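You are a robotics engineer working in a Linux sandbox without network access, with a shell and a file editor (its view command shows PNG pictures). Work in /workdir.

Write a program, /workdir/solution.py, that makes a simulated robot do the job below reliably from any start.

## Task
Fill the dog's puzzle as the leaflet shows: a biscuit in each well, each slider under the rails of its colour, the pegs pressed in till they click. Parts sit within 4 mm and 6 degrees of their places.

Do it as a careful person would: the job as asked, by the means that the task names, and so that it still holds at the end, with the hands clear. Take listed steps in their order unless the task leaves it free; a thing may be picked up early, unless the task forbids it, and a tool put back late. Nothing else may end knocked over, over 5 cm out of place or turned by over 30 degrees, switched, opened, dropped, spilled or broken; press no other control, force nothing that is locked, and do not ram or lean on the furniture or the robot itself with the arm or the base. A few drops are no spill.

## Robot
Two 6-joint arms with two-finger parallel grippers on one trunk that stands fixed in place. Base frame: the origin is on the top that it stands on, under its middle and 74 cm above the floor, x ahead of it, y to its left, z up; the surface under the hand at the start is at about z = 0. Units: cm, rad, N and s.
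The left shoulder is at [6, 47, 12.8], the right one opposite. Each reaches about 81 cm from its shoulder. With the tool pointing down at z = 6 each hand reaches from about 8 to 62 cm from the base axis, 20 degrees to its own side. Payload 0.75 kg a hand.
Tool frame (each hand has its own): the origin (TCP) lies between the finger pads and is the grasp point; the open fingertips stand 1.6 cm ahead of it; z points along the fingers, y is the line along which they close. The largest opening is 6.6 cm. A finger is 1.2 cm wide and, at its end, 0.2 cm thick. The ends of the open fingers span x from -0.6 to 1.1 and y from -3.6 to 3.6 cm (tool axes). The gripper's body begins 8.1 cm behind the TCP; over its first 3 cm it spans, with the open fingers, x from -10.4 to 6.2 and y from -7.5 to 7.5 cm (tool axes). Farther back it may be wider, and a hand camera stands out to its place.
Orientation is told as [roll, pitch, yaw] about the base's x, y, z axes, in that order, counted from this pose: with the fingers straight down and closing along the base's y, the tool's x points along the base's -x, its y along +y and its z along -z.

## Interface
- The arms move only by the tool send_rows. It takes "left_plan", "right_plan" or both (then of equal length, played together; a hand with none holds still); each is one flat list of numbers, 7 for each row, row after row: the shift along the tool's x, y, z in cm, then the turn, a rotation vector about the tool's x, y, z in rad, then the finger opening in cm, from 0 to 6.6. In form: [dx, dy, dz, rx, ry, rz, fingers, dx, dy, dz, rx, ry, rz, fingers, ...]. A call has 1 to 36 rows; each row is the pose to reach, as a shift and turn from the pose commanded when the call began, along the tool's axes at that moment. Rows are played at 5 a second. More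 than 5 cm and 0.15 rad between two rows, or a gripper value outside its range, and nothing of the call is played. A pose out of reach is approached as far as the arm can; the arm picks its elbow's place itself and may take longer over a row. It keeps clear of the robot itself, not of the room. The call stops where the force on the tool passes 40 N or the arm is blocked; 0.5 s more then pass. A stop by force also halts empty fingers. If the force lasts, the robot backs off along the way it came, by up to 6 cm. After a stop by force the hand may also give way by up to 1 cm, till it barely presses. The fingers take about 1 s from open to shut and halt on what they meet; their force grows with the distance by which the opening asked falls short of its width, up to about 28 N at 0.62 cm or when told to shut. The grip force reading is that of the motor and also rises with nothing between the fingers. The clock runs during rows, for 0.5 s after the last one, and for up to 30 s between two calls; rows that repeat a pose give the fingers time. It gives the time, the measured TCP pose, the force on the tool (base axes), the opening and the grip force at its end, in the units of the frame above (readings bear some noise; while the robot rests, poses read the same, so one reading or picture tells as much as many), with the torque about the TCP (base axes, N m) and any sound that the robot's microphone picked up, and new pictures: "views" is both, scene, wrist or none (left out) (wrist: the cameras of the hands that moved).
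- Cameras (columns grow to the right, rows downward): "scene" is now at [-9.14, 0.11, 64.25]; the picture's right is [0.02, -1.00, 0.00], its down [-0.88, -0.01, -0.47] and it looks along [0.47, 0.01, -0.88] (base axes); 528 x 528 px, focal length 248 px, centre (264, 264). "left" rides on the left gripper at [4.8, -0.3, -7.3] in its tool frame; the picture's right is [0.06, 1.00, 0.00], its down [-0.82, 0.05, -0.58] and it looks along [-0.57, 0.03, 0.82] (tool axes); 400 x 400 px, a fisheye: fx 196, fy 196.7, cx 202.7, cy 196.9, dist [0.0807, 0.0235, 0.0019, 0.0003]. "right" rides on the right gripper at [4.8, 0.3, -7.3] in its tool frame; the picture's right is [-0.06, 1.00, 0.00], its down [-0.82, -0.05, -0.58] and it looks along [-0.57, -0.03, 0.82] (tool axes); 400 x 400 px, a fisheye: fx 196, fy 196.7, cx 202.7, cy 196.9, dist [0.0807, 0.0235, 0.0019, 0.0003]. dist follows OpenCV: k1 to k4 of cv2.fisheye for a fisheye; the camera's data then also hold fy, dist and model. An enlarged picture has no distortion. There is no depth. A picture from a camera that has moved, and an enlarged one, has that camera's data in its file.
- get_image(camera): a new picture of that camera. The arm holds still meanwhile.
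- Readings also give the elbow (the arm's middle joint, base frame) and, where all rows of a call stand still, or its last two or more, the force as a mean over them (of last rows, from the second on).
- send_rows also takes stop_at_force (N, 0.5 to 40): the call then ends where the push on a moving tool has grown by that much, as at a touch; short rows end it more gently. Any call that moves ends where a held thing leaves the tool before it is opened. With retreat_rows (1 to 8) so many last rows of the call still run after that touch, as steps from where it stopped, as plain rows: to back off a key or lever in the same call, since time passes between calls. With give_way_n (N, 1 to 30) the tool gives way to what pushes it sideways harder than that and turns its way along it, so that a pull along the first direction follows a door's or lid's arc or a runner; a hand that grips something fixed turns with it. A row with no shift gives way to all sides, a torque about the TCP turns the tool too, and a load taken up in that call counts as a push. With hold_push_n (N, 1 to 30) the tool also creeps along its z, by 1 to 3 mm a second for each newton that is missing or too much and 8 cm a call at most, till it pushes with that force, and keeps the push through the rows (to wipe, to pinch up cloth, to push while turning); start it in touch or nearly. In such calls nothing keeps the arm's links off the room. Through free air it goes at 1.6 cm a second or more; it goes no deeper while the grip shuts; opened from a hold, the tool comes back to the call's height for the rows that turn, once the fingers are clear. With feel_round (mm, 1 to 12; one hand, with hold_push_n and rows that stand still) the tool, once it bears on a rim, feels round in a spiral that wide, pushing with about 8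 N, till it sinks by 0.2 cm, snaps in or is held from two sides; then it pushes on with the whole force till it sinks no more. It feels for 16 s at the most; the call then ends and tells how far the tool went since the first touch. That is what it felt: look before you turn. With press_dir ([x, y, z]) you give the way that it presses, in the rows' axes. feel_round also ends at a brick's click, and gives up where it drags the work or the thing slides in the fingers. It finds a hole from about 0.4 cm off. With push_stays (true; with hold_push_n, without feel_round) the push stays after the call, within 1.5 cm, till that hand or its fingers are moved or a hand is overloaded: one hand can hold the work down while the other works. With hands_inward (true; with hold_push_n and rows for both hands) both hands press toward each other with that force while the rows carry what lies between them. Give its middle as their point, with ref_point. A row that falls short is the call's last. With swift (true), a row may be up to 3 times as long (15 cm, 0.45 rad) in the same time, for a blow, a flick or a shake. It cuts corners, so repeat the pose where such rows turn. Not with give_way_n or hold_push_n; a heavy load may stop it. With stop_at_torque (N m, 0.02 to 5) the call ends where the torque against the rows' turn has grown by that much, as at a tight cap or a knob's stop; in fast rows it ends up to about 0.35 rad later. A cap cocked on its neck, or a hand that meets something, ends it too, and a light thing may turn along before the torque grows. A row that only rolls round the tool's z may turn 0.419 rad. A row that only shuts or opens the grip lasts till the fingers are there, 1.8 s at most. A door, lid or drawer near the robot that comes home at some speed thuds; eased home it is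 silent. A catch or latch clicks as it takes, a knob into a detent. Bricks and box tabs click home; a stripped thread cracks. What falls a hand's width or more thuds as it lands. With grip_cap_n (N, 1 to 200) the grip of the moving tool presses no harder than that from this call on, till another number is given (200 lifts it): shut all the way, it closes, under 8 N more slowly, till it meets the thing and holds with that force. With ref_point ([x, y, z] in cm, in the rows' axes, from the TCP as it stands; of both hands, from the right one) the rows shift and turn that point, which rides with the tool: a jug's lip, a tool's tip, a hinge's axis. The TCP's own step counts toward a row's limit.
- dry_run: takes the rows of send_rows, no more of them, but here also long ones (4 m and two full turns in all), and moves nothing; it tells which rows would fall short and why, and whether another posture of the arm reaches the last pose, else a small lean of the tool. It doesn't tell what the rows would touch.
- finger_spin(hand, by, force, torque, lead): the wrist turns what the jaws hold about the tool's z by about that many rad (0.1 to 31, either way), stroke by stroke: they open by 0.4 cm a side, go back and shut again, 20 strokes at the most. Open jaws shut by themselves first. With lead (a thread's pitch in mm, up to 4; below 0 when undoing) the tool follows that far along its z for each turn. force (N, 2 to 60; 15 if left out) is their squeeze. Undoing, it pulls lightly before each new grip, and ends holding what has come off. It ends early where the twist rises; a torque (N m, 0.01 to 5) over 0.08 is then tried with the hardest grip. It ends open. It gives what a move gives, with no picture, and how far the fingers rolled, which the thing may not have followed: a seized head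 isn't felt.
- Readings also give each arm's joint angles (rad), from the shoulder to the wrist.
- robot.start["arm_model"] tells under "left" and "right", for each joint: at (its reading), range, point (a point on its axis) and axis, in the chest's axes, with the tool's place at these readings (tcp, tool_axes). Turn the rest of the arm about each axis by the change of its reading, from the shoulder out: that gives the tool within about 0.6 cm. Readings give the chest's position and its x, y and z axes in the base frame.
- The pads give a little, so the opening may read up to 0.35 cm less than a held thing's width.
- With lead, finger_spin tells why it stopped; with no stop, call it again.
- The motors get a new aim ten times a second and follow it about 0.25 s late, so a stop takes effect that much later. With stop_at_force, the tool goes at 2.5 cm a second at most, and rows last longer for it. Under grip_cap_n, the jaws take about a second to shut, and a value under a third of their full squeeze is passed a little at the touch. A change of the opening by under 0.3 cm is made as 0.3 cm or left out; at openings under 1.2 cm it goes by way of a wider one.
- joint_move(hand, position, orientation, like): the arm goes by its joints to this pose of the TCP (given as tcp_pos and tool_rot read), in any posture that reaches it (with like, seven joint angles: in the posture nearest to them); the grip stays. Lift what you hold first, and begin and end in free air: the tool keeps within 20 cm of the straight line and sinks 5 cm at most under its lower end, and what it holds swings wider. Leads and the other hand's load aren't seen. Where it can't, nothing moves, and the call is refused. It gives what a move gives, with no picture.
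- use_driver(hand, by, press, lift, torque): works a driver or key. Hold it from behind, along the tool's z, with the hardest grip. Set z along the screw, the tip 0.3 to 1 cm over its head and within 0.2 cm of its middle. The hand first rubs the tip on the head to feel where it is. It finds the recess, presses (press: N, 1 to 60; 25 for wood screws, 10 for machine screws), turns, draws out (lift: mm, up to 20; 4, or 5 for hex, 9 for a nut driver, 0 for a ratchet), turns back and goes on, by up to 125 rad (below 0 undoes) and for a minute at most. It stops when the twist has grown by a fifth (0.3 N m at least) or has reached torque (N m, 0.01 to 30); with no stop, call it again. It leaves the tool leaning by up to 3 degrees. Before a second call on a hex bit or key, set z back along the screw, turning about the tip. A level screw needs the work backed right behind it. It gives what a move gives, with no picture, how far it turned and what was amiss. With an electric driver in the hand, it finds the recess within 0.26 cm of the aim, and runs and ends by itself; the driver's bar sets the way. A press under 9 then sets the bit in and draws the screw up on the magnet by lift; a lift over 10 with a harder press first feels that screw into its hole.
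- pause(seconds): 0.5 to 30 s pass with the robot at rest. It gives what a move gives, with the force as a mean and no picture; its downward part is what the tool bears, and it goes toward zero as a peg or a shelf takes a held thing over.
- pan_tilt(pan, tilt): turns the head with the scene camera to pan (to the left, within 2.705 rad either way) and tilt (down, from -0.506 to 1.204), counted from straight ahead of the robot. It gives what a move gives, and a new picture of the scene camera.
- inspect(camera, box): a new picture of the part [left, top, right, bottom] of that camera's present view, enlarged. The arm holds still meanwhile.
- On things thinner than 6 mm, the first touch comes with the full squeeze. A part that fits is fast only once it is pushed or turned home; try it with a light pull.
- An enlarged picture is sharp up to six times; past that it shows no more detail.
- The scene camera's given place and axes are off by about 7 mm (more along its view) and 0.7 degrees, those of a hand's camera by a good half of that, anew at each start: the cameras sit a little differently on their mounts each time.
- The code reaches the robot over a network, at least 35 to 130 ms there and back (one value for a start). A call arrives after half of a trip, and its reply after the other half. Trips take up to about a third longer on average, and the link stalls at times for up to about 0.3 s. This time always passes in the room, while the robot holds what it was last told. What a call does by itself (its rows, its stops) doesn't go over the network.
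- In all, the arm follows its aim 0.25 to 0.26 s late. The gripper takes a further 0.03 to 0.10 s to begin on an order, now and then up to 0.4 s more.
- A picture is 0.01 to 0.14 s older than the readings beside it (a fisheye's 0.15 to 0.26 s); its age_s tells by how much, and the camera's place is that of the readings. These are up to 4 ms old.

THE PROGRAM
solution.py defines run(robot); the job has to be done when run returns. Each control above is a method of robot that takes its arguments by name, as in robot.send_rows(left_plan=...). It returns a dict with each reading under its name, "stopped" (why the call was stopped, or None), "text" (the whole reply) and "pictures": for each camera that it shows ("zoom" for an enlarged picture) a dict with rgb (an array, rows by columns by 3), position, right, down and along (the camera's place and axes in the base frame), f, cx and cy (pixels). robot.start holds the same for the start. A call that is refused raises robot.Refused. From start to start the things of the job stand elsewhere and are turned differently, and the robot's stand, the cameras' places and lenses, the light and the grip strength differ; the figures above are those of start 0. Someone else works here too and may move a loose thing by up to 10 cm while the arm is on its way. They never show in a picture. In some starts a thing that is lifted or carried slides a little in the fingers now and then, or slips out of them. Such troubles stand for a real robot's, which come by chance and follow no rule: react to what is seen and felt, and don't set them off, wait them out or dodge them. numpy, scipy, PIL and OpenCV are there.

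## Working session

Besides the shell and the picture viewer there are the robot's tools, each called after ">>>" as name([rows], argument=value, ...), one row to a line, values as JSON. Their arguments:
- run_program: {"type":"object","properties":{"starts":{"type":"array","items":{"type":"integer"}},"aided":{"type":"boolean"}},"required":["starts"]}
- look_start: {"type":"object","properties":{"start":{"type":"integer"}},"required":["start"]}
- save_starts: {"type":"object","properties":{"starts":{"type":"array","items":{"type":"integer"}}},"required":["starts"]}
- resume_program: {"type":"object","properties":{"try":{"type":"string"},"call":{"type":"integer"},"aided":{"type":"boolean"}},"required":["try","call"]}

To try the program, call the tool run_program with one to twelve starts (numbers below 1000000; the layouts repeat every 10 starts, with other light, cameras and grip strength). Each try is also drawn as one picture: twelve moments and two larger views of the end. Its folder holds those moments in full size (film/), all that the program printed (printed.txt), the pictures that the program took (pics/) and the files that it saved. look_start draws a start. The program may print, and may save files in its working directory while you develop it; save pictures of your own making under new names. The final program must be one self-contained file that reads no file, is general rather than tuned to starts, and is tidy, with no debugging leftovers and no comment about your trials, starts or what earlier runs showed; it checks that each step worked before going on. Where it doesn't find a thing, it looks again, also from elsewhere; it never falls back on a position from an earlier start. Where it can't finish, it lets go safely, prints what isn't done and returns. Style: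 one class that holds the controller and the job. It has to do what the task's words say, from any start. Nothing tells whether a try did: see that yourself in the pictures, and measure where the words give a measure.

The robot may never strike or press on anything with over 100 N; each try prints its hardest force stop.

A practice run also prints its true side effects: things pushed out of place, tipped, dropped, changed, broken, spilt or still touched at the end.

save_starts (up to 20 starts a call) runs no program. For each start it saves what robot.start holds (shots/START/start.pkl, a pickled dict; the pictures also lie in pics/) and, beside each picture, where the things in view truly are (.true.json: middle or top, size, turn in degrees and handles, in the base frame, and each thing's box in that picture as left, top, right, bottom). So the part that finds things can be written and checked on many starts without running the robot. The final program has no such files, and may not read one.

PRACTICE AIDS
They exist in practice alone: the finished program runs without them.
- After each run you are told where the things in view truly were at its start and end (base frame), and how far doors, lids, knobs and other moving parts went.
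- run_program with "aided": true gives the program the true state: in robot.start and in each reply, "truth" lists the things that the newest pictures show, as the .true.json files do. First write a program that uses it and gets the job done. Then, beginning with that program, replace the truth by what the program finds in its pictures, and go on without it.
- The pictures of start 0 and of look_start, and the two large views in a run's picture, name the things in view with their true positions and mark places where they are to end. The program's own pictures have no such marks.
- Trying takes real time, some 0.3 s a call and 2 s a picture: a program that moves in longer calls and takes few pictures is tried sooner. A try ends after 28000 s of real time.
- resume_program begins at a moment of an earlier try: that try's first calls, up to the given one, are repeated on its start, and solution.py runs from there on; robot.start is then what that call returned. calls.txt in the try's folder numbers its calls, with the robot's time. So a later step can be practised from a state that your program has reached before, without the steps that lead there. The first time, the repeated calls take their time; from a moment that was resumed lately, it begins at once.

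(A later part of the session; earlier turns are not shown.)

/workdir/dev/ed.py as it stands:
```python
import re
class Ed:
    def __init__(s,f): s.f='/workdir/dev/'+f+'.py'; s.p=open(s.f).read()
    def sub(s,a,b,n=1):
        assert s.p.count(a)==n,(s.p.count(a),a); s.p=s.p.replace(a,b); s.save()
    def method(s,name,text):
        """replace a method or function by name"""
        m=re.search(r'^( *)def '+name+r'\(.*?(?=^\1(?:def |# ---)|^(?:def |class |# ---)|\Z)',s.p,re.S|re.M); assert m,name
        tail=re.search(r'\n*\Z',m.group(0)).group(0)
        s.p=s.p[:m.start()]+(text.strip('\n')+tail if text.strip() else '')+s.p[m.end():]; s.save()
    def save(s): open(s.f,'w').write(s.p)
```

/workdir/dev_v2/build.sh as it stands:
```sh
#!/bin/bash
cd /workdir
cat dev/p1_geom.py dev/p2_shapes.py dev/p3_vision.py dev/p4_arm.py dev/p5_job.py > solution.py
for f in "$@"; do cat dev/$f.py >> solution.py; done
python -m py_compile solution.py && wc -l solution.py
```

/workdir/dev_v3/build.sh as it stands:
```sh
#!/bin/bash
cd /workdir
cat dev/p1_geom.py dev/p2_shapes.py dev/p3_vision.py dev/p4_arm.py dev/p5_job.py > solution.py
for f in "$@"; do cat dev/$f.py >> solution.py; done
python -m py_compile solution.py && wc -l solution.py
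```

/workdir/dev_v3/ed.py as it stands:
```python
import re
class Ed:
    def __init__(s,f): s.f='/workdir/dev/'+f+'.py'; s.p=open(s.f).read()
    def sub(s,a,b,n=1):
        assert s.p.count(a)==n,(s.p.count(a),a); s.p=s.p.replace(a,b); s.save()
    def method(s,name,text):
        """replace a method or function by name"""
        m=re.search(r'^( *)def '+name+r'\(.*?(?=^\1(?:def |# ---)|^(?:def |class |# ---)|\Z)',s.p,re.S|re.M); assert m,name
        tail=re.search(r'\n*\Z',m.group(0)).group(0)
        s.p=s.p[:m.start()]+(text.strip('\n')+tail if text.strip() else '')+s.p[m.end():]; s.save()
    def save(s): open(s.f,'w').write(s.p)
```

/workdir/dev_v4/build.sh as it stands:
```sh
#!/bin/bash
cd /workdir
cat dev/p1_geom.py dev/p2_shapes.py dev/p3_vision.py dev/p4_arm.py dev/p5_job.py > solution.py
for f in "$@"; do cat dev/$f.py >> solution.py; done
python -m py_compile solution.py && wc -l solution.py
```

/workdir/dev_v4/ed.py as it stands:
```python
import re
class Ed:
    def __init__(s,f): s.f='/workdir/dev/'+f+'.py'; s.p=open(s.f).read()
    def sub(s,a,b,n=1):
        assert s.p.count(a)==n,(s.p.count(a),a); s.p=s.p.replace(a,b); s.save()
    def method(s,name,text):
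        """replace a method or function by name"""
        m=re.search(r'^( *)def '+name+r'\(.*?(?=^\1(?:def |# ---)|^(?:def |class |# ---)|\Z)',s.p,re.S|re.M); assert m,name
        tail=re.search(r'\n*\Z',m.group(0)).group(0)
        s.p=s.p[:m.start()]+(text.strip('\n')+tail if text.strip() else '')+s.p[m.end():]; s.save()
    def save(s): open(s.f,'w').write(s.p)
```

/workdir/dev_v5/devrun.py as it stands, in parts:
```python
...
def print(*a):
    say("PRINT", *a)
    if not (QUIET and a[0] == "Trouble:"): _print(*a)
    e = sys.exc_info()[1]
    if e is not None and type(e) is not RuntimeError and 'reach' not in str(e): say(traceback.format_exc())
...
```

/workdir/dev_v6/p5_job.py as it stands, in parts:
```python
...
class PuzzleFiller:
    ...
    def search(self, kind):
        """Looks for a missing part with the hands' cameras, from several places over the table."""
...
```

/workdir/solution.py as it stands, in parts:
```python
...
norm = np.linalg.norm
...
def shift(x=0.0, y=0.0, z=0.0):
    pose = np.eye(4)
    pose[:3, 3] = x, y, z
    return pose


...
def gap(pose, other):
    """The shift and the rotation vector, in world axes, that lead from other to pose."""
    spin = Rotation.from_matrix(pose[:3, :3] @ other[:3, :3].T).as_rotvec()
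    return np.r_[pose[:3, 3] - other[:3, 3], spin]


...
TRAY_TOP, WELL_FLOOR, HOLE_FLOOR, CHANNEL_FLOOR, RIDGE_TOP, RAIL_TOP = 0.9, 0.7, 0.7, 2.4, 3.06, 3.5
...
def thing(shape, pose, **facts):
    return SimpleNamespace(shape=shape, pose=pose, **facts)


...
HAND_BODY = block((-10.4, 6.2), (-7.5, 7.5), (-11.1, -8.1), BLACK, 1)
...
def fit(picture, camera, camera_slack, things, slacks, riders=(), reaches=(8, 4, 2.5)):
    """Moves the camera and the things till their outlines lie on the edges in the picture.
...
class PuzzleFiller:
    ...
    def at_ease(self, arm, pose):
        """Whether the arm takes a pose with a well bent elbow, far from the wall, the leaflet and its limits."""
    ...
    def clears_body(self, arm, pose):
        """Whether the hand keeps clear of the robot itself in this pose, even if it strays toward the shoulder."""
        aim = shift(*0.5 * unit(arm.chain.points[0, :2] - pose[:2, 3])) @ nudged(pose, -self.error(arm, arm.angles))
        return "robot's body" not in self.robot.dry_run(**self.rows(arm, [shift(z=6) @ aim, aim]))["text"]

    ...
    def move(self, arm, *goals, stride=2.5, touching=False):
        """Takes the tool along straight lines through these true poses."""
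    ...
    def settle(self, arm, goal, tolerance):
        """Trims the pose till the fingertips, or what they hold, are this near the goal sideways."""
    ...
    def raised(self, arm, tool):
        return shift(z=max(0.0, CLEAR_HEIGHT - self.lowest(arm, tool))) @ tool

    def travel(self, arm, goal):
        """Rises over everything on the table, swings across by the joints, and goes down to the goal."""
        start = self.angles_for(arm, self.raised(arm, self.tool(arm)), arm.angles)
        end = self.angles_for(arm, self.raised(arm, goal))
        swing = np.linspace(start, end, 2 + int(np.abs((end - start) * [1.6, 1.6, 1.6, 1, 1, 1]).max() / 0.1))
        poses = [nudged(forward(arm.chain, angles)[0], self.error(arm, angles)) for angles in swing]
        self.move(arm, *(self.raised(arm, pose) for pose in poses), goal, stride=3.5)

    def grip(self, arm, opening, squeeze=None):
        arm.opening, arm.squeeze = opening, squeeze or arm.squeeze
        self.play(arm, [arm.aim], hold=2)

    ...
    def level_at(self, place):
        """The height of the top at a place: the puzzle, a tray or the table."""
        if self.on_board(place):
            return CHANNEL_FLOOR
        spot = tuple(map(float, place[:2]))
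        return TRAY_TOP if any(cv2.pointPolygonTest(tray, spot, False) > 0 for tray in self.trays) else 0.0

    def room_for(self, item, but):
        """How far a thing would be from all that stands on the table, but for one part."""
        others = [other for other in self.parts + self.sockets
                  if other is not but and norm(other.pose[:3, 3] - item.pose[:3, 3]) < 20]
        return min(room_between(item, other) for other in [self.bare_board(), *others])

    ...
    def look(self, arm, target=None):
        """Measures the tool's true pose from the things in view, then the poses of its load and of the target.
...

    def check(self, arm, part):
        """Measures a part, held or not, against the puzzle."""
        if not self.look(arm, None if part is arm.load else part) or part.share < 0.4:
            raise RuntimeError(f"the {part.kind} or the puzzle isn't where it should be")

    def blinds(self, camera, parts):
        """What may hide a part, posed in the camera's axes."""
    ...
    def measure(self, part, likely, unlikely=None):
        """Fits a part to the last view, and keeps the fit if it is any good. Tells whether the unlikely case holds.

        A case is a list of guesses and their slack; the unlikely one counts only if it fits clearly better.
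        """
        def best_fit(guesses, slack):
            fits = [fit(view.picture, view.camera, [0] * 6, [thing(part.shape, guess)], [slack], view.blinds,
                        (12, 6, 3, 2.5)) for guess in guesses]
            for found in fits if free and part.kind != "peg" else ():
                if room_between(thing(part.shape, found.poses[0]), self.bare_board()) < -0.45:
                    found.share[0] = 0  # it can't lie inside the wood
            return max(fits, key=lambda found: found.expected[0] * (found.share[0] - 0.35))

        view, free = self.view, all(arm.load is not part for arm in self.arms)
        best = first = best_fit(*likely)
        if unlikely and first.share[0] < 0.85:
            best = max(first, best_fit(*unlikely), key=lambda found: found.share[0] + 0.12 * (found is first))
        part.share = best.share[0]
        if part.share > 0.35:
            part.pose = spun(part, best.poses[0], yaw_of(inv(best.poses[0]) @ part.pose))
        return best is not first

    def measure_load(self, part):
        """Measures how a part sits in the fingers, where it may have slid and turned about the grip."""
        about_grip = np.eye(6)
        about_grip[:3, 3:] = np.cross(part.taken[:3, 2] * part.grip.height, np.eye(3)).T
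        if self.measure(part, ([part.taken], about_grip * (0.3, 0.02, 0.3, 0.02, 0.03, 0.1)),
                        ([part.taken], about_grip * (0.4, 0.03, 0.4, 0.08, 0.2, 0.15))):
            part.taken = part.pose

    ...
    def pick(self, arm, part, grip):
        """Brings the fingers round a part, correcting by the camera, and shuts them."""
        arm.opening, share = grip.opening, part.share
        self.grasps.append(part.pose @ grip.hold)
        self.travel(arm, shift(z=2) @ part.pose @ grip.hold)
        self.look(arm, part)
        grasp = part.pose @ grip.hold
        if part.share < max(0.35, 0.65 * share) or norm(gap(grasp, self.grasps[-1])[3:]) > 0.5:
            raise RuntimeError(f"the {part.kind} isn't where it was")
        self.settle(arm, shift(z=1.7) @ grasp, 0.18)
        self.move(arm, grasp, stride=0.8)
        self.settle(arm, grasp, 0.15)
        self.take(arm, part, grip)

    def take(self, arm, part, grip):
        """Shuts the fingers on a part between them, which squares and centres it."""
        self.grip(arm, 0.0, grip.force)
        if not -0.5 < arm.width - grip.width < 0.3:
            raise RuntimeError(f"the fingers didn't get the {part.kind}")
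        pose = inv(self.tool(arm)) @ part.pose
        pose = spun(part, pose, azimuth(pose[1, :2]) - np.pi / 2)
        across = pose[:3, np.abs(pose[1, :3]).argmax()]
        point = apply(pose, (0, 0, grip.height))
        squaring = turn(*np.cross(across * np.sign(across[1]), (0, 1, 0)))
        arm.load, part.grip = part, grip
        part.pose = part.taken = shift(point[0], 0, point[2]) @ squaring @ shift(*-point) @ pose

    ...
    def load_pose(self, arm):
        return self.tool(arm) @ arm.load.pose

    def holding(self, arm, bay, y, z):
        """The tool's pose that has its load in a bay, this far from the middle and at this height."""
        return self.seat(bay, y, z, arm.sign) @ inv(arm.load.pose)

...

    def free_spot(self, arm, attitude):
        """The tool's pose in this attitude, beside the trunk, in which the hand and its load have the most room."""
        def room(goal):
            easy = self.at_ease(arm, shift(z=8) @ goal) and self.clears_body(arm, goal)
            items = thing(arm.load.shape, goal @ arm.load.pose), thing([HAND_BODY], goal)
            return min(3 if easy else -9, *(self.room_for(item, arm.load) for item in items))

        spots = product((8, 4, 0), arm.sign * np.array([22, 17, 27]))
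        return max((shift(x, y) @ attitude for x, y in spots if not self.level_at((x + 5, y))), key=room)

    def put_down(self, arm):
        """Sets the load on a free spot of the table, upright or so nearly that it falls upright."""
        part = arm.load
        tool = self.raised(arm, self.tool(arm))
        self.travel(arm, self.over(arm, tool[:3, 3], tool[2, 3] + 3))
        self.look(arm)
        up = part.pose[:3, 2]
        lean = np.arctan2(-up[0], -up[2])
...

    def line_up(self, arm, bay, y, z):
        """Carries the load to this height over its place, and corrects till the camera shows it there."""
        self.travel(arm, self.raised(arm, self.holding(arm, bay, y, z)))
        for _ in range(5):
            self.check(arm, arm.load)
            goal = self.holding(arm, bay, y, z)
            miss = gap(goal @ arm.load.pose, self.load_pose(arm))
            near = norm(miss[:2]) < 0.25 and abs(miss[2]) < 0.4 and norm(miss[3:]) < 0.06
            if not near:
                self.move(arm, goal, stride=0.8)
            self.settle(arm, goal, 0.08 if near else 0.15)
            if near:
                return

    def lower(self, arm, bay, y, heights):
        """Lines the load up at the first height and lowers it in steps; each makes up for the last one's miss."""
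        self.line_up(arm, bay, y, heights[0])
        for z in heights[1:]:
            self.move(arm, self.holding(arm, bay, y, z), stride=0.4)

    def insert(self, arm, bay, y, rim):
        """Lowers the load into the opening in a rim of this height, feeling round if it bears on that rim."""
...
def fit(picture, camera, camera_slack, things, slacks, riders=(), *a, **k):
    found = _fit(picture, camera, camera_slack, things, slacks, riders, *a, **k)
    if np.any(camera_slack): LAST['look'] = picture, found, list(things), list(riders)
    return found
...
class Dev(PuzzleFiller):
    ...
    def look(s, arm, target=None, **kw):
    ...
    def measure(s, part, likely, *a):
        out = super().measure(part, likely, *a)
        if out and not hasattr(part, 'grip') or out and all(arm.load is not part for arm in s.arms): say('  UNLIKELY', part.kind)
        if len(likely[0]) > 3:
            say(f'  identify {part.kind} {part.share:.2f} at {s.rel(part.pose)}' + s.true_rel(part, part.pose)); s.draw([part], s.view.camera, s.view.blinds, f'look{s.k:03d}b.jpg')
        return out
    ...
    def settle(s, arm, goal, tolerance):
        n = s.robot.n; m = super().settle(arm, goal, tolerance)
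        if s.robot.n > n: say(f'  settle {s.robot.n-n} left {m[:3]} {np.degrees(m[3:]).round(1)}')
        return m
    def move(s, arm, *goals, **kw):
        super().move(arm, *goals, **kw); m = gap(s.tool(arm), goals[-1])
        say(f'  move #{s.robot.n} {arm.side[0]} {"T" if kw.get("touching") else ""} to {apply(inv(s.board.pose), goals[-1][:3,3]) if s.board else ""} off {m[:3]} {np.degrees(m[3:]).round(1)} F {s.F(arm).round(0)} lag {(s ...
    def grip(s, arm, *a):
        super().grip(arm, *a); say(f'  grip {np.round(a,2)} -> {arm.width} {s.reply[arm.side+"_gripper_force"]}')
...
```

```bash
cd /workdir; cat dev/load.py; cat > /tmp/e4.py <<'EOF'
import sys; sys.path.insert(0,'/workdir/dev')
from ed import Ed
e=Ed('p5_job')
e.sub('''            fits = [fit(view.picture, view.camera, [0] * 6, [thing(part.shape, guess)], [slack], view.blinds,
                        (12, 6, 3, 2.5)) for guess in guesses]
''','''            fits = [fit(view.picture, view.camera, [0] * 6, [thing(part.shape, guess)], [slack], view.blinds, reaches)
                    for guess in guesses for reaches in ((12, 6, 3, 2.5), (5, 3, 2.5))]
''')
e.sub('''        if part.share > 0.35:
            part.pose = spun''','''        if part.share > 0.4:
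            part.pose = spun''')
e.sub('''part.share < max(0.35, 0.65 * share)''','''part.share < max(0.4, 0.65 * share)''')
e.sub('''        if self.measure(part, ([part.taken], about_grip * (0.3, 0.02, 0.3, 0.02, 0.03, 0.1)),
                        ([part.taken], about_grip * (0.4, 0.03, 0.4, 0.08, 0.2, 0.15))):
''','''        roll = 0.08 if part.kind == "biscuit" else 0.02  # the pads keep a knob or a head upright
        if self.measure(part, ([part.taken], about_grip * (0.3, 0.02, 0.3, 0.02, 0.03, 0.1)),
                        ([part.taken], about_grip * (0.4, 0.03, 0.4, roll, 0.2, 0.15))):
''')
e.sub('''        self.grip(arm, 0.0, grip.force)
''','''        for _ in range(3):  # a gentle grip shuts slowly
            self.grip(arm, 0.0, grip.force)
            if arm.width < grip.width + 0.1:
                break
''')
e.method('line_up','''
    def line_up(self, arm, bay, y, z):
        """Carries the load to this height over its place, and corrects till the camera shows it there."""
        for aside in (0, 2, -2):  # against some backgrounds the load doesn't show
            self.travel(arm, self.raised(arm, shift(x=aside) @ self.holding(arm, bay, y, z)))
            if self.look(arm) and arm.load.share > 0.4:
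                break
        else:
            raise RuntimeError(f"the {arm.load.kind} or the puzzle isn't where it should be")
        for _ in range(5):
            goal = self.holding(arm, bay, y, z)
            miss = gap(goal @ arm.load.pose, self.load_pose(arm))
            if norm(miss[:2]) < 0.25 and abs(miss[2]) < 0.4 and norm(miss[3:]) < 0.06:
                break
            self.move(arm, goal, stride=0.8)
            self.settle(arm, goal, 0.15)
            if not self.look(arm):
                raise RuntimeError("the puzzle isn't where it was")
        self.settle(arm, self.holding(arm, bay, y, z), 0.08)
''')
e.method('check','''
    def check(self, arm, part):
        """Measures a part that was let go against the puzzle."""
        if not self.look(arm, part) or part.share < 0.4:
            raise RuntimeError(f"the {part.kind} or the puzzle isn't where it should be")
''')
e.method('free_spot','''
    def free_spot(self, arm, attitude):
        """The tool's pose in this attitude that sets the load down with room round it, on a tray or by the trunk."""
        def room(goal):
            items = thing(arm.load.shape, goal @ arm.load.pose), thing([HAND_BODY], goal)
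            return min(2, *(self.room_for(item, arm.load) for item in items))

        spots = [(x, y, 0) for x, y in product((8, 4, 0), arm.sign * np.array([22, 17, 27]))
                 if not self.level_at((x + 5, y))]
        if arm.load.kind == "biscuit":  # it has nearly the table's colour, so a tray comes first
            spots[:0] = [(x, y, TRAY_TOP) for y, x in product(arm.sign * np.arange(14, 36, 2), range(10, 30, 2))
                         if all(self.level_at((x + dx, y + dy)) == TRAY_TOP for dx, dy in product((-3, 3), (-2, 2)))]
        for goal in sorted((shift(*spot) @ attitude for spot in spots), key=room, reverse=True):
            if self.at_ease(arm, shift(z=8) @ goal) and self.clears_body(arm, goal):
                return goal
        raise RuntimeError(f"there is no free spot for the {arm.load.kind}")
''')
EOF
cp solution.py /tmp/old_with_harness.py; cp dev_v6/solution.py /tmp/old.py; python /tmp/e4.py; dev/build.sh; grep -n "self.check(" solution.py
```

```text
import sys,json,pickle,time,glob; sys.path.insert(0,'dev')
for f in 'p1_geom p2_shapes p3_vision p4_arm p5_job'.split(): exec(compile(open(f'dev/{f}.py').read(),f'dev/{f}.py','exec'))
from viz import *
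np.set_printoptions(precision=2,suppress=True,linewidth=200)
NS=SimpleNamespace
PAL=np.array([(255,0,0),(255,255,0),(0,0,255),(0,255,0),(140,70,20),(70,90,120),(255,160,200),(255,255,255),(0,0,0),(170,170,120)],float)
def classes(pic): return np.einsum('khw,kc->hwc',pic['maps'],PAL).clip(0,255).astype('uint8')
1555 solution.py
1446:        self.check(arm, part)
1503:        self.check(arm, part)
```

```bash
cd /workdir; cat > /tmp/e5.py <<'EOF'
import sys; sys.path.insert(0,'/workdir/dev')
from ed import Ed
e=Ed('p5_job')
e.sub('''        for goal in sorted((shift(*spot) @ attitude for spot in spots), key=room, reverse=True):
            if self.at_ease(arm, shift(z=8) @ goal) and self.clears_body(arm, goal):
                return goal
        raise RuntimeError(f"there is no free spot for the {arm.load.kind}")
''','''        goals = sorted((shift(*spot) @ attitude for spot in spots), key=room, reverse=True)
        easy = (goal for goal in goals if self.at_ease(arm, shift(z=8) @ goal) and self.clears_body(arm, goal))
        return next(easy, goals[0])
''')
EOF
python /tmp/e5.py; dev/build.sh; python - <<'EOF'
import glob,re,numpy as np
V=lambda s:np.array(s.split(),float)
for f in sorted(glob.glob('/workdir/runs/0[123]*/log.txt')):
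    for l in open(f):
        m=re.match(r'look (\d+) .*\| biscuit ([\d.]+) at \[([^\]]*)\](.*)',l)
        if m:
            p=V(m.group(3))
            if (abs(p[0])>9 or abs(p[1])>14) and p[2]<0.55 or (abs(p[0])>9 or abs(p[1])>14) and 'TOPPLED' in l and p[2]<1.3:
                t=re.search(r'est-true \[([^\]]*)\]',l)
                print(f.split('/')[3],m.group(1),m.group(2),p,t and V(t.group(1)), 'T' if 'TOPPLED' in l else '')
EOF
```

```text
1554 solution.py
018_start3 23 0.67 [-16.7  -20.47  -0.17] [ 0.02 -0.04 -0.23] 
018_start3 24 0.75 [-16.56 -20.22  -0.38] [ 0.12  0.07 -0.46] 
020_start8 99 0.83 [  7.14 -42.26  -0.14] [-0.3  -0.11 -0.1 ] 
020_start8 100 0.84 [  7.16 -42.23  -0.06] [-0.28 -0.08 -0.02] 
020_start8 111 0.69 [  9.69 -39.15  -0.07] [-0.24 -0.18 -0.13] 
020_start8 112 0.83 [  9.74 -39.08  -0.15] [-0.2  -0.12 -0.21] 
021_start33 26 0.70 [-13.33 -25.97  -0.22] [-0.01 -0.02 -0.28] 
021_start33 27 0.85 [-13.2  -25.95  -0.22] [ 0.1   0.01 -0.28] 
021_start43 24 0.47 [-17.09 -21.    -0.3 ] [ 0.06 -0.09 -0.36] 
025_start21 20 0.78 [  1.2  -16.03  -0.02] [-0.11 -0.06 -0.08] 
025_start21 21 0.79 [  1.3  -16.    -0.09] [-0.01 -0.03 -0.15] 
025_start7 17 0.60 [  5.52 -16.97   0.07] [ 0.02  0.13 -0.49] 
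025_start7 18 0.76 [  5.19 -16.6    1.19] [-0.09 -0.1   0.1 ] T
025_start7 21 0.48 [-16.04 -24.05   0.94] [-0.27  0.02  0.66] T
025_start7 22 0.83 [-15.29 -23.91  -0.12] [-0.02  0.1  -0.18] 
029_start4 14 0.64 [-16.12 -23.46   0.79] [-0.22 -0.17  0.52] T
029_start4 15 0.90 [-15.52 -23.28  -0.13] [-0.1  -0.05 -0.19] 
029_start5 12 0.81 [  3.39 -16.52  -0.04] [ 0.17  0.01 -0.1 ] 
029_start5 13 0.76 [ 3.420e+00 -1.659e+01  1.000e-02] [ 0.2  -0.07 -0.05] 
031_start5163 26 0.26 [-17.21 -20.83  -0.  ] [ 0.03 -0.01 -0.06] 
031_start5163 43 0.21 [-17.22 -20.55  -0.  ] [ 0.02  0.26 -0.06] 
031_start5163 58 0.10 [-17.3  -20.61  -0.  ] [-0.07  0.2  -0.06] 
031_start52343 25 0.64 [-14.98 -26.5   -0.17] [ 0.05 -0.11 -0.23] 
031_start52343 26 0.78 [-14.88 -26.43  -0.24] [ 0.12 -0.04 -0.3 ] 
```

```bash
cd /workdir && wc -l solution.py dev/p*.py && md5sum solution.py dev_v6/solution.py && cat dev/build.sh && ls runs | tail -20
```

```text
  1554 solution.py
   196 dev/p1_geom.py
   116 dev/p2_shapes.py
   251 dev/p3_vision.py
   187 dev/p3_vision_old.py
    68 dev/p4_arm.py
   923 dev/p5_job.py
    46 dev/prep.py
  3341 total
6b98748dd1ba48ba75946710c0e721b8  solution.py
634b0061e581a394aecd0a6631e54a82  dev_v6/solution.py
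#!/bin/bash
cd /workdir
cat dev/p1_geom.py dev/p2_shapes.py dev/p3_vision.py dev/p4_arm.py dev/p5_job.py > solution.py
for f in "$@"; do cat dev/$f.py >> solution.py; done
python -m py_compile solution.py && wc -l solution.py
029_start8
029_start9
030_start10218
030_start11229
030_start2130
030_start3141
030_start4152
030_start5163
030_start52343
030_start6174
030_start7185
030_start763459
030_start8196
030_start9207
031_start10218
031_start4152
031_start5163
031_start52343
031_start6174
031_start763459
```

```bash
cd /workdir && sed -n 1,420p solution.py
```

```text
"""Fill the dog's puzzle: biscuits into the wells, sliders under their rails, pegs into the holes.

Lengths are in cm, angles in rad, poses are 4 x 4 matrices.
"""
from itertools import product
from types import SimpleNamespace

import cv2
import numpy as np
from scipy.linalg import block_diag
from scipy.spatial import ConvexHull
from scipy.spatial.transform import Rotation

inv = np.linalg.inv
norm = np.linalg.norm


# ---------------------------------------------------------------- poses

def shift(x=0.0, y=0.0, z=0.0):
    pose = np.eye(4)
    pose[:3, 3] = x, y, z
    return pose


def turn(x=0.0, y=0.0, z=0.0):
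    pose = np.eye(4)
    pose[:3, :3] = cv2.Rodrigues(np.array([x, y, z], float))[0]
    return pose


def flat(x, y, z, yaw):
    return shift(x, y, z) @ turn(z=yaw)


def apply(pose, points):
    return np.asarray(points, float) @ pose[:3, :3].T + pose[:3, 3]


def unit(vectors):
    return vectors / np.maximum(norm(vectors, axis=-1, keepdims=True), 1e-9)


def yaw_of(pose):
    return np.arctan2(pose[1, 0] - pose[0, 1], pose[0, 0] + pose[1, 1])


def azimuth(vector):
    return np.arctan2(vector[1], vector[0])


def wrap(angle, period=2 * np.pi):
    return (angle + period / 2) % period - period / 2


def gap(pose, other):
    """The shift and the rotation vector, in world axes, that lead from other to pose."""
    spin = Rotation.from_matrix(pose[:3, :3] @ other[:3, :3].T).as_rotvec()
    return np.r_[pose[:3, 3] - other[:3, 3], spin]


def nudged(pose, step):
    """The pose shifted by step[:3] and turned about its origin by step[3:], in world axes."""
    moved = turn(*step[3:]) @ pose
    moved[:3, 3] = pose[:3, 3] + step[:3]
    return moved


# ---------------------------------------------------------------- cameras

def camera_pose(picture):
    axes = np.array([picture["right"], picture["down"], picture["along"]], float).T
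    pose = shift(*picture["position"])
    pose[:3, :3] = Rotation.from_matrix(axes).as_matrix()
    return pose


def fisheye_radius(angle, dist):
    return angle * np.polyval([*dist[::-1], 1.0], angle ** 2)


def project(picture, points):
    """Array coordinates (column, row) of points given in the camera's axes."""
    f = np.array([picture["f"], picture.get("fy", picture["f"])])
    centre = np.array([picture["cx"], picture["cy"]]) - 0.5
    if "dist" not in picture:
        return points[..., :2] / np.maximum(points[..., 2:], 1e-3) * f + centre
    off_axis = np.maximum(norm(points[..., :2], axis=-1, keepdims=True), 1e-9)
    angle = np.arctan2(off_axis, points[..., 2:])
    return points[..., :2] / off_axis * fisheye_radius(angle, picture["dist"]) * f + centre


def rays_of(picture, pixels):
    """Unit directions in the camera's axes of array coordinates (column, row)."""
    f = np.array([picture["f"], picture.get("fy", picture["f"])])
    plane = (np.asarray(pixels, float) + 0.5 - [picture["cx"], picture["cy"]]) / f
    radius = norm(plane, axis=-1, keepdims=True)
    if "dist" in picture:
        table = np.linspace(0, 1.6, 400)
        angle = np.interp(radius, fisheye_radius(table, picture["dist"]), table)
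    else:
        angle = np.arctan(radius)
    return np.concatenate([unit(plane) * np.sin(angle), np.cos(angle)], axis=-1)


def sample(image, pixels):
    """Bilinear samples of a float32 image at an (n, m, 2) array of coordinates."""
    return cv2.remap(image, pixels.astype(np.float32), None, cv2.INTER_LINEAR,
                     borderMode=cv2.BORDER_REPLICATE)


def in_frame(picture, pixels, margin=3):
    rows, columns = picture["rgb"].shape[:2]
    inside = (pixels >= margin).all(-1) & (pixels < [columns - margin, rows - margin]).all(-1)
    if "dist" in picture:
        inside &= norm(pixels - [picture["cx"], picture["cy"]], axis=-1) < 1.15 * picture["f"]
    return inside


# ---------------------------------------------------------------- solids

def solid(corners, paint, spacing=0.2):
    """A convex solid: its bounding planes, and points along its edges with the two faces there."""
    corners = np.asarray(corners, float)
    hull = ConvexHull(corners)
    normals = hull.equations[:, :3]
    marks = []
    for face, (triangle, neighbours) in enumerate(zip(hull.simplices, hull.neighbors)):
        for k, other in enumerate(neighbours):
            if other > face and normals[face] @ normals[other] < 1 - 1e-6:
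                a, b = corners[np.delete(triangle, k)]
                count = max(1, round(norm(b - a) / spacing))
                marks += [np.r_[a + (b - a) * (i + 0.5) / count, (b - a) / count, normals[face], normals[other]]
                          for i in range(count)]
    middle = (corners.min(0) + corners.max(0)) / 2
    return SimpleNamespace(paint=paint, planes=np.unique(hull.equations.round(6) + 0.0, axis=0), corners=corners,
                           marks=np.array(marks), middle=middle, radius=norm(corners - middle, axis=1).max())


def block(xs, ys, zs, paint, spacing=0.2):
    return solid([(x, y, z) for x in xs for y in ys for z in zs], paint, spacing)


def lathe(profile, paint, x=0.0, y=0.0, sides=32):
    """A convex solid of revolution about an upright axis; the profile lists (radius, height)."""
    angles = np.arange(sides) * 2 * np.pi / sides
    return solid([(x + r * np.cos(a), y + r * np.sin(a), z) for r, z in profile for a in angles], paint)


def middle_of(shape):
    corners = np.concatenate([body.corners for body in shape])
    return (corners.min(0) + corners.max(0)) / 2


def foot_of(shape, pose):
    """The height of a shape's lowest point in this pose."""
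    return min(apply(pose, body.corners)[:, 2].min() for body in shape)


def room_between(one, other):
    """About how far two things are apart; below zero if they overlap."""
    least = np.inf
    for a, b in ((one, other), (other, one)):
        points = apply(inv(b.pose) @ a.pose, np.concatenate([body.marks[:, :3] for body in a.shape]))
        least = min(least, *((points @ body.planes[:, :3].T + body.planes[:, 3]).max(1).min() for body in b.shape))
    return least


def entry_depths(body, eye, directions):
    """How far each ray from the eye runs till it enters a solid (infinite if it misses)."""
    depths = np.full(len(directions), np.inf)
    to_middle = body.middle - eye
    near = np.flatnonzero((directions @ to_middle) ** 2 > to_middle @ to_middle - body.radius ** 2)
    if len(near):
        slope = directions[near] @ body.planes[:, :3].T
        slope[np.abs(slope) < 1e-9] = 1e-9
        cross = -(body.planes[:, :3] @ eye + body.planes[:, 3]) / slope
        enter = np.where(slope < 0, cross, -np.inf).max(1)
        leave = np.where(slope > 0, cross, np.inf).min(1)
        depths[near] = np.where((enter < leave) & (enter > 0), enter, np.inf)
    return depths


def cast(things, eye, directions):
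    """For rays from the eye: depth of the first hit, index of the thing and of the paint (-1 if none)."""
    depth = np.full(len(directions), np.inf)
    owner = np.full(len(directions), -1)
    paint = np.full(len(directions), -1)
    for index, thing in enumerate(things):
        local_eye = apply(inv(thing.pose), eye)
        local = directions @ thing.pose[:3, :3]
        for body in thing.shape:
            hit = entry_depths(body, local_eye, local)
            closer = hit < depth
            depth[closer], owner[closer], paint[closer] = hit[closer], index, body.paint
    return depth, owner, paint


# ---------------------------------------------------------------- the things of the job

RED, YELLOW, BLUE, GREEN, WOOD, TRAY, BAKE, WHITE, BLACK, TABLE = range(10)
COLOURS = (RED, YELLOW, BLUE, GREEN)
TABLE_COLOUR = (148, 117, 75)
PAINTS = {  # the spread of each paint's tint, and its colours from deep shade to full light
    RED: (0.20, [(46, 3, 2), (79, 6, 4), (117, 13, 8), (157, 25, 18), (190, 55, 45)]),
    YELLOW: (0.16, [(56, 35, 2), (106, 71, 6), (149, 106, 13), (181, 137, 25), (235, 190, 55)]),
    BLUE: (0.22, [(2, 7, 29), (6, 18, 52), (13, 35, 85), (27, 56, 118), (60, 95, 175)]),
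    GREEN: (0.22, [(5, 26, 4), (12, 47, 10), (22, 74, 20), (40, 105, 38), (75, 145, 70)]),
    WOOD: (0.10, [(22, 8, 3), (55, 25, 8), (94, 51, 20), (118, 69, 32), (165, 110, 70)]),
    TRAY: (0.08, [(18, 20, 19), (33, 37, 37), (49, 54, 56), (75, 82, 86)]),
    BAKE: (0.07, [(55, 34, 9), (77, 49, 16), (135, 95, 45), (184, 139, 72), (245, 198, 115)]),
    WHITE: (0.08, [(70, 63, 52), (146, 133, 112), (204, 193, 174), (255, 250, 240)]),
    BLACK: (0.10, [(0, 0, 0), (7, 5, 4), (11, 9, 7), (25, 22, 18)]),
    TABLE: (0.07, [(70, 50, 26), (99, 73, 40), (145, 112, 68), (177, 144, 96), (220, 182, 130)]),
}

# The puzzle's frame has y along its two channels. Each half of a channel is a bay with a well, rails and a hole.
BAYS = [(1, 1), (-1, 1), (1, -1), (-1, -1)]
HALF_BOARD = np.array([8.5, 13.5])
CHANNEL_X, WELL_Y, HOLE_Y, ENTRY_Y = 4.0, 3.6, 7.72, 10.0
TRAY_TOP, WELL_FLOOR, HOLE_FLOOR, CHANNEL_FLOOR, RIDGE_TOP, RAIL_TOP = 0.9, 0.7, 0.7, 2.4, 3.06, 3.5


def board_shape(paints):
    """The puzzle with rails of these paints, bay by bay; wells and holes are drawn as dark patches."""
    (half_x, half_y), patch = HALF_BOARD, (CHANNEL_FLOOR, CHANNEL_FLOOR + 0.01)
    base, ridge = (0, CHANNEL_FLOOR), (CHANNEL_FLOOR - 0.01, RIDGE_TOP)
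    shape = [block((-7, 7), (-0.6, 0.6), ridge, WOOD, 0.4)]
    shape += [block((-half_x, half_x), ys, base, WOOD, 0.4) for ys in ((-half_y, -6), (-1.2, 1.2), (6, half_y))]
    shape += [block(xs, (-6, 6), base, WOOD, 0.4) for xs in ((-half_x, -5.44), (-2.56, 2.56), (5.44, half_x))]
    shape += [block(xs, (-half_y, half_y), ridge, WOOD, 0.4) for xs in ((-half_x, -6.4), (-1.6, 1.6), (6.4, half_x))]
    for (side, end), paint in zip(BAYS, paints):
        x = side * CHANNEL_X
        shape += [block((x + k * 1.85, x + k * 3.15), (end * 0.6, end * 6.3), (3.08, RAIL_TOP), paint) for k in (1, -1)]
        shape.append(block((x - 1.44, x + 1.44), (end * 1.2, end * 6.0), patch, BLACK))
        shape.append(lathe([(0.96, z) for z in patch], BLACK, x, end * HOLE_Y))
    return shape


def slider_shape(paint):
    plate = [(i * x, j * y, z) for x, y in ((2.98, 2.04), (2.73, 2.29))
             for i in (1, -1) for j in (1, -1) for z in (0, 0.58)]
    return [solid(plate, paint), lathe([(1.1, 0.58), (1.1, 2.68), (0.78, 3.0)], paint)]


def biscuit_shape():
    waist = [(x, j * y, z) for x in (-1.55, 1.55) for j in (1, -1)
             for y, z in ((0.43, 0.05), (0.58, 0.15), (0.58, 1.09), (0.43, 1.24))]
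    return [solid(waist, BAKE)] + [lathe([(0.54, 0), (0.54, 1.2), (0.46, 1.28)], BAKE, x, y, 20)
                                   for x in (-1.555, 1.555) for y in (-0.475, 0.475)]


def peg_shape():
    return [lathe([(0.75, 0), (0.9, 0.15), (0.9, 3.46)], WHITE),
            lathe([(1.22, 3.46), (1.35, 3.62), (1.35, 4.8), (0.93, 5.22)], WHITE)]


def jaw_shapes(opening, sections, paint, spacing):
    """A solid on each jaw, through cross sections (z, least x, greatest x, inner y, outer y) in the tool frame."""
    return [solid([(x, side * (opening / 2 + y), z) for z, *bounds in sections for x in bounds[:2] for y in bounds[2:]],
                  paint, spacing) for side in (1, -1)]


def finger_shape(opening):
    return jaw_shapes(opening, [(1.6, -0.16, 0.85, -0.015, 0.145), (-3.8, -2.1, 1.92, 0.535, 2.565)], BLACK, 0.2)


def palm_shape(opening):
    sections = [(-3.6, -2.5, 2.2, 0.45, 2.6), (-4.6, -3, 3, 0.5, 2.9),
                (-5.8, -3, 3.1, 0.5, 3), (-8.1, -2.2, 2.2, 0.6, 3)]
    return jaw_shapes(opening, sections, BLACK, 5) + [block((-3, 2.6), (-7.5, 7.5), (-11, -7.7), BLACK, 5)]


def thing(shape, pose, **facts):
    return SimpleNamespace(shape=shape, pose=pose, **facts)


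def new_part(paint, pose):
    """A loose part. Once it is seated it has a bay, and it is sure once that needs no more checking."""
    return thing(SHAPES[paint], pose, kind=KINDS[paint], paint=paint, bay=None, sure=False)


def centre_of(part):
    return apply(part.pose, middle_of(part.shape))


def is_toppled(part):
    return part.pose[2, 2] < 0.7


def spun(part, pose, spin):
    """A pose of the part, turned about its axis by as much of this spin as leaves its looks the same."""
    return pose @ turn(z=spin if part.kind == "peg" else np.pi * round(spin / np.pi))


def yaws(attitude, span, count):
    return [turn(z=span * k / count) @ attitude for k in range(count)]


SHAPES = {BAKE: biscuit_shape(), WHITE: peg_shape(), **{paint: slider_shape(paint) for paint in COLOURS}}
SLAB = [block(*np.outer(HALF_BOARD, (-1, 1)), (0, RIDGE_TOP), WOOD, 5)]
SOCKET = [lathe([(1.8, 0), (1.8, 1.2)], TRAY)]
LEAFLET = [solid([(x, y, z) for x, z in ((0, 0), (9.6, 26.5), (19.3, 0)) for y in (-21, 21)], WHITE, 2)]
HAND_BODY = block((-10.4, 6.2), (-7.5, 7.5), (-11.1, -8.1), BLACK, 1)
KINDS = {BAKE: "biscuit", **dict.fromkeys(COLOURS, "slider"), WHITE: "peg"}
PLACES = {"biscuit": (WELL_Y, WELL_FLOOR), "slider": (WELL_Y, CHANNEL_FLOOR), "peg": (HOLE_Y, HOLE_FLOOR)}
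PEG_LEAN = 1.44  # of a peg that lies on its side
ATTITUDES = {  # the ways in which a part can rest, upright first
    "biscuit": [yaws(np.eye(4), np.pi, 18), yaws(turn(x=np.pi / 2), np.pi, 18)],
    "slider": [yaws(np.eye(4), np.pi, 18), yaws(turn(x=2.09), 2 * np.pi, 24), yaws(turn(y=2.3), 2 * np.pi, 24)],
    "peg": [[np.eye(4)], yaws(turn(y=PEG_LEAN), 2 * np.pi, 24), [turn(y=np.pi)]],
}


# ---------------------------------------------------------------- colours

def paint_table(gloss):
    """For each of 64^3 colours, how well it fits each paint in some light or shade, with this much white added."""
    levels = np.sqrt(np.maximum((np.arange(64, dtype=np.float32) * 4 + 2) ** 2 - gloss ** 2, 0))
    logs = np.log(np.stack(np.meshgrid(levels, levels, levels, indexing="ij"), -1) + 10)
    light = logs.mean(-1)
    tint = logs - light[..., None]
    table = np.zeros((64, 64, 64, len(PAINTS)), np.float32)
    for paint, (spread, shades) in PAINTS.items():
        known = np.log(np.array(shades) + 10.0)
        known_light = known.mean(1)
        due = np.stack([np.interp(light, known_light, channel - known_light) for channel in known.T], -1)
        beyond = light - np.clip(light, known_light[0], known_light[-1])
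        distance = ((tint - due) ** 2).sum(-1) / spread ** 2 + beyond ** 2 / 0.02
        table[..., paint] = 1 / (1 + distance / 4) ** 3
    return table


MATT = paint_table(0)
GLOSSY = np.max([paint_table(gloss) for gloss in np.linspace(0, 14, 20) ** 2], axis=0)


def develop(picture, gains):
    """Adds to a picture its balanced colours and, for each paint, maps of where it is and where gloss may hide it."""
    colours = cv2.GaussianBlur(picture["rgb"].astype(np.float32), (0, 0), 0.6) * np.float32(gains)
    index = tuple(np.minimum(colours / 4, 63).astype(int).transpose(2, 0, 1))
    maps, glossy = (np.ascontiguousarray(table[index].transpose(2, 0, 1)) for table in (MATT, GLOSSY))
    maps /= maps.sum(0) + 0.02
    maps[BLACK] = -0.9 * np.log(colours.mean(-1) + 10)
    return dict(picture, colours=colours, maps=maps, glossy=0.7 * glossy / (glossy + 0.1))


def biscuit_map(picture):
    """Where biscuits are: their paint's map, less what the puzzle's wood adds to it."""
    return np.clip(1.3 * picture["maps"][BAKE] - 0.5 * picture["maps"][WOOD], 0, 1)


def rule_out_table(picture, outlines):
    """Counts the table's colour as a biscuit's within these outlines: in glare or shade the two look the same."""
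    covered = np.zeros(picture["rgb"].shape[:2], np.uint8)
    for corners in outlines:
        cv2.fillConvexPoly(covered, cv2.convexHull(np.int32(corners)), 1)
    picture["maps"][BAKE] += picture["maps"][TABLE] * cv2.erode(covered, np.ones((7, 7)))


def table_gains(picture):
    """Colour gains that give the table, the commonest warm surface in view, its usual colour."""
    pixels = picture["rgb"][::3, ::3].reshape(-1, 3).astype(float) + 4
    red, blue = np.log(pixels[:, 0] / pixels[:, 1]), np.log(pixels[:, 2] / pixels[:, 1])
    warm = (np.abs(red - 0.24) < 0.18) & (np.abs(blue + 0.48) < 0.22) & (pixels[:, 1] > 50)
    if warm.sum() < 200:
        return np.ones(3)
    return np.array(TABLE_COLOUR) / (np.median(pixels[warm], axis=0) - 4)


def pixel_grid(picture, stride):
    rows, columns = picture["rgb"].shape[:2]
    pixels = np.stack(np.meshgrid(np.arange(0, columns, stride), np.arange(0, rows, stride)), -1).reshape(-1, 2)
    return pixels[in_frame(picture, pixels)]


def render(picture, camera, things, stride):
    """A grid of pixels with their rays (world axes) and the depth, thing and paint that each should show."""
    pixels = pixel_grid(picture, stride)
    rays = rays_of(picture, pixels) @ camera[:3, :3].T
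    return (pixels, rays, *cast(things, camera[:3, 3], rays))


# ---------------------------------------------------------------- fitting shapes to pictures

def outline(picture, camera, movers, others):
    """The visible points on the silhouettes of the movers, with what the fit needs to know of each."""
    eye = camera[:3, 3]
    found = []
    for index, thing in enumerate(movers):
        local_eye = apply(inv(thing.pose), eye)
        for body in thing.shape:
            point, step, first, second = np.split(body.marks, 4, axis=1)
            view = local_eye - point
            rim = (view * first).sum(1) * (view * second).sum(1) < 0
            outward = unit(np.cross(step, view))
            outward *= np.sign((outward * (first + second)).sum(1, keepdims=True))
            labels = np.tile([index, body.paint], (len(point), 1))
            found.append(np.c_[labels, point, apply(thing.pose, point), step @ thing.pose[:3, :3].T,
                               outward @ thing.pose[:3, :3].T][rim])
    found = np.concatenate(found)
    to_camera = inv(camera)
    found = found[in_frame(picture, project(picture, apply(to_camera, found[:, 5:8])), 5)]
    owner, paint = found[:, 0].astype(int), found[:, 1].astype(int)
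    local, world, step, outward = np.split(found[:, 2:], 4, axis=1)
    distance = norm(world - eye, axis=1)
    margin = (2.0 * distance / picture["f"])[:, None] * outward
    depth, _, behind = cast(movers + others, eye, unit(np.r_[world + margin, world - margin] - eye))
    count = len(world)
    clear = (depth[:count] > distance - 0.1) & (behind[:count] != paint) & (behind[count:] == paint)
    pixel = project(picture, apply(to_camera, world))
    along = project(picture, apply(to_camera, world + step)) - pixel
    normal = unit(along[:, ::-1] * [1, -1])
    normal *= np.sign((normal * (project(picture, apply(to_camera, world + margin)) - pixel)).sum(1, keepdims=True))
    foot = (local[:, 2] < 0.16) & (paint != WHITE) & (paint != BLACK)  # such an edge blends into its shadow
    weight = np.clip(norm(along, axis=1) / 5, 0.05, 1.0) * np.where(foot, 0.2 * (paint != WOOD), 1)
    return SimpleNamespace(owner=owner[clear], paint=paint[clear], local=local[clear], pixel=pixel[clear],
                           normal=normal[clear], weight=weight[clear])
```

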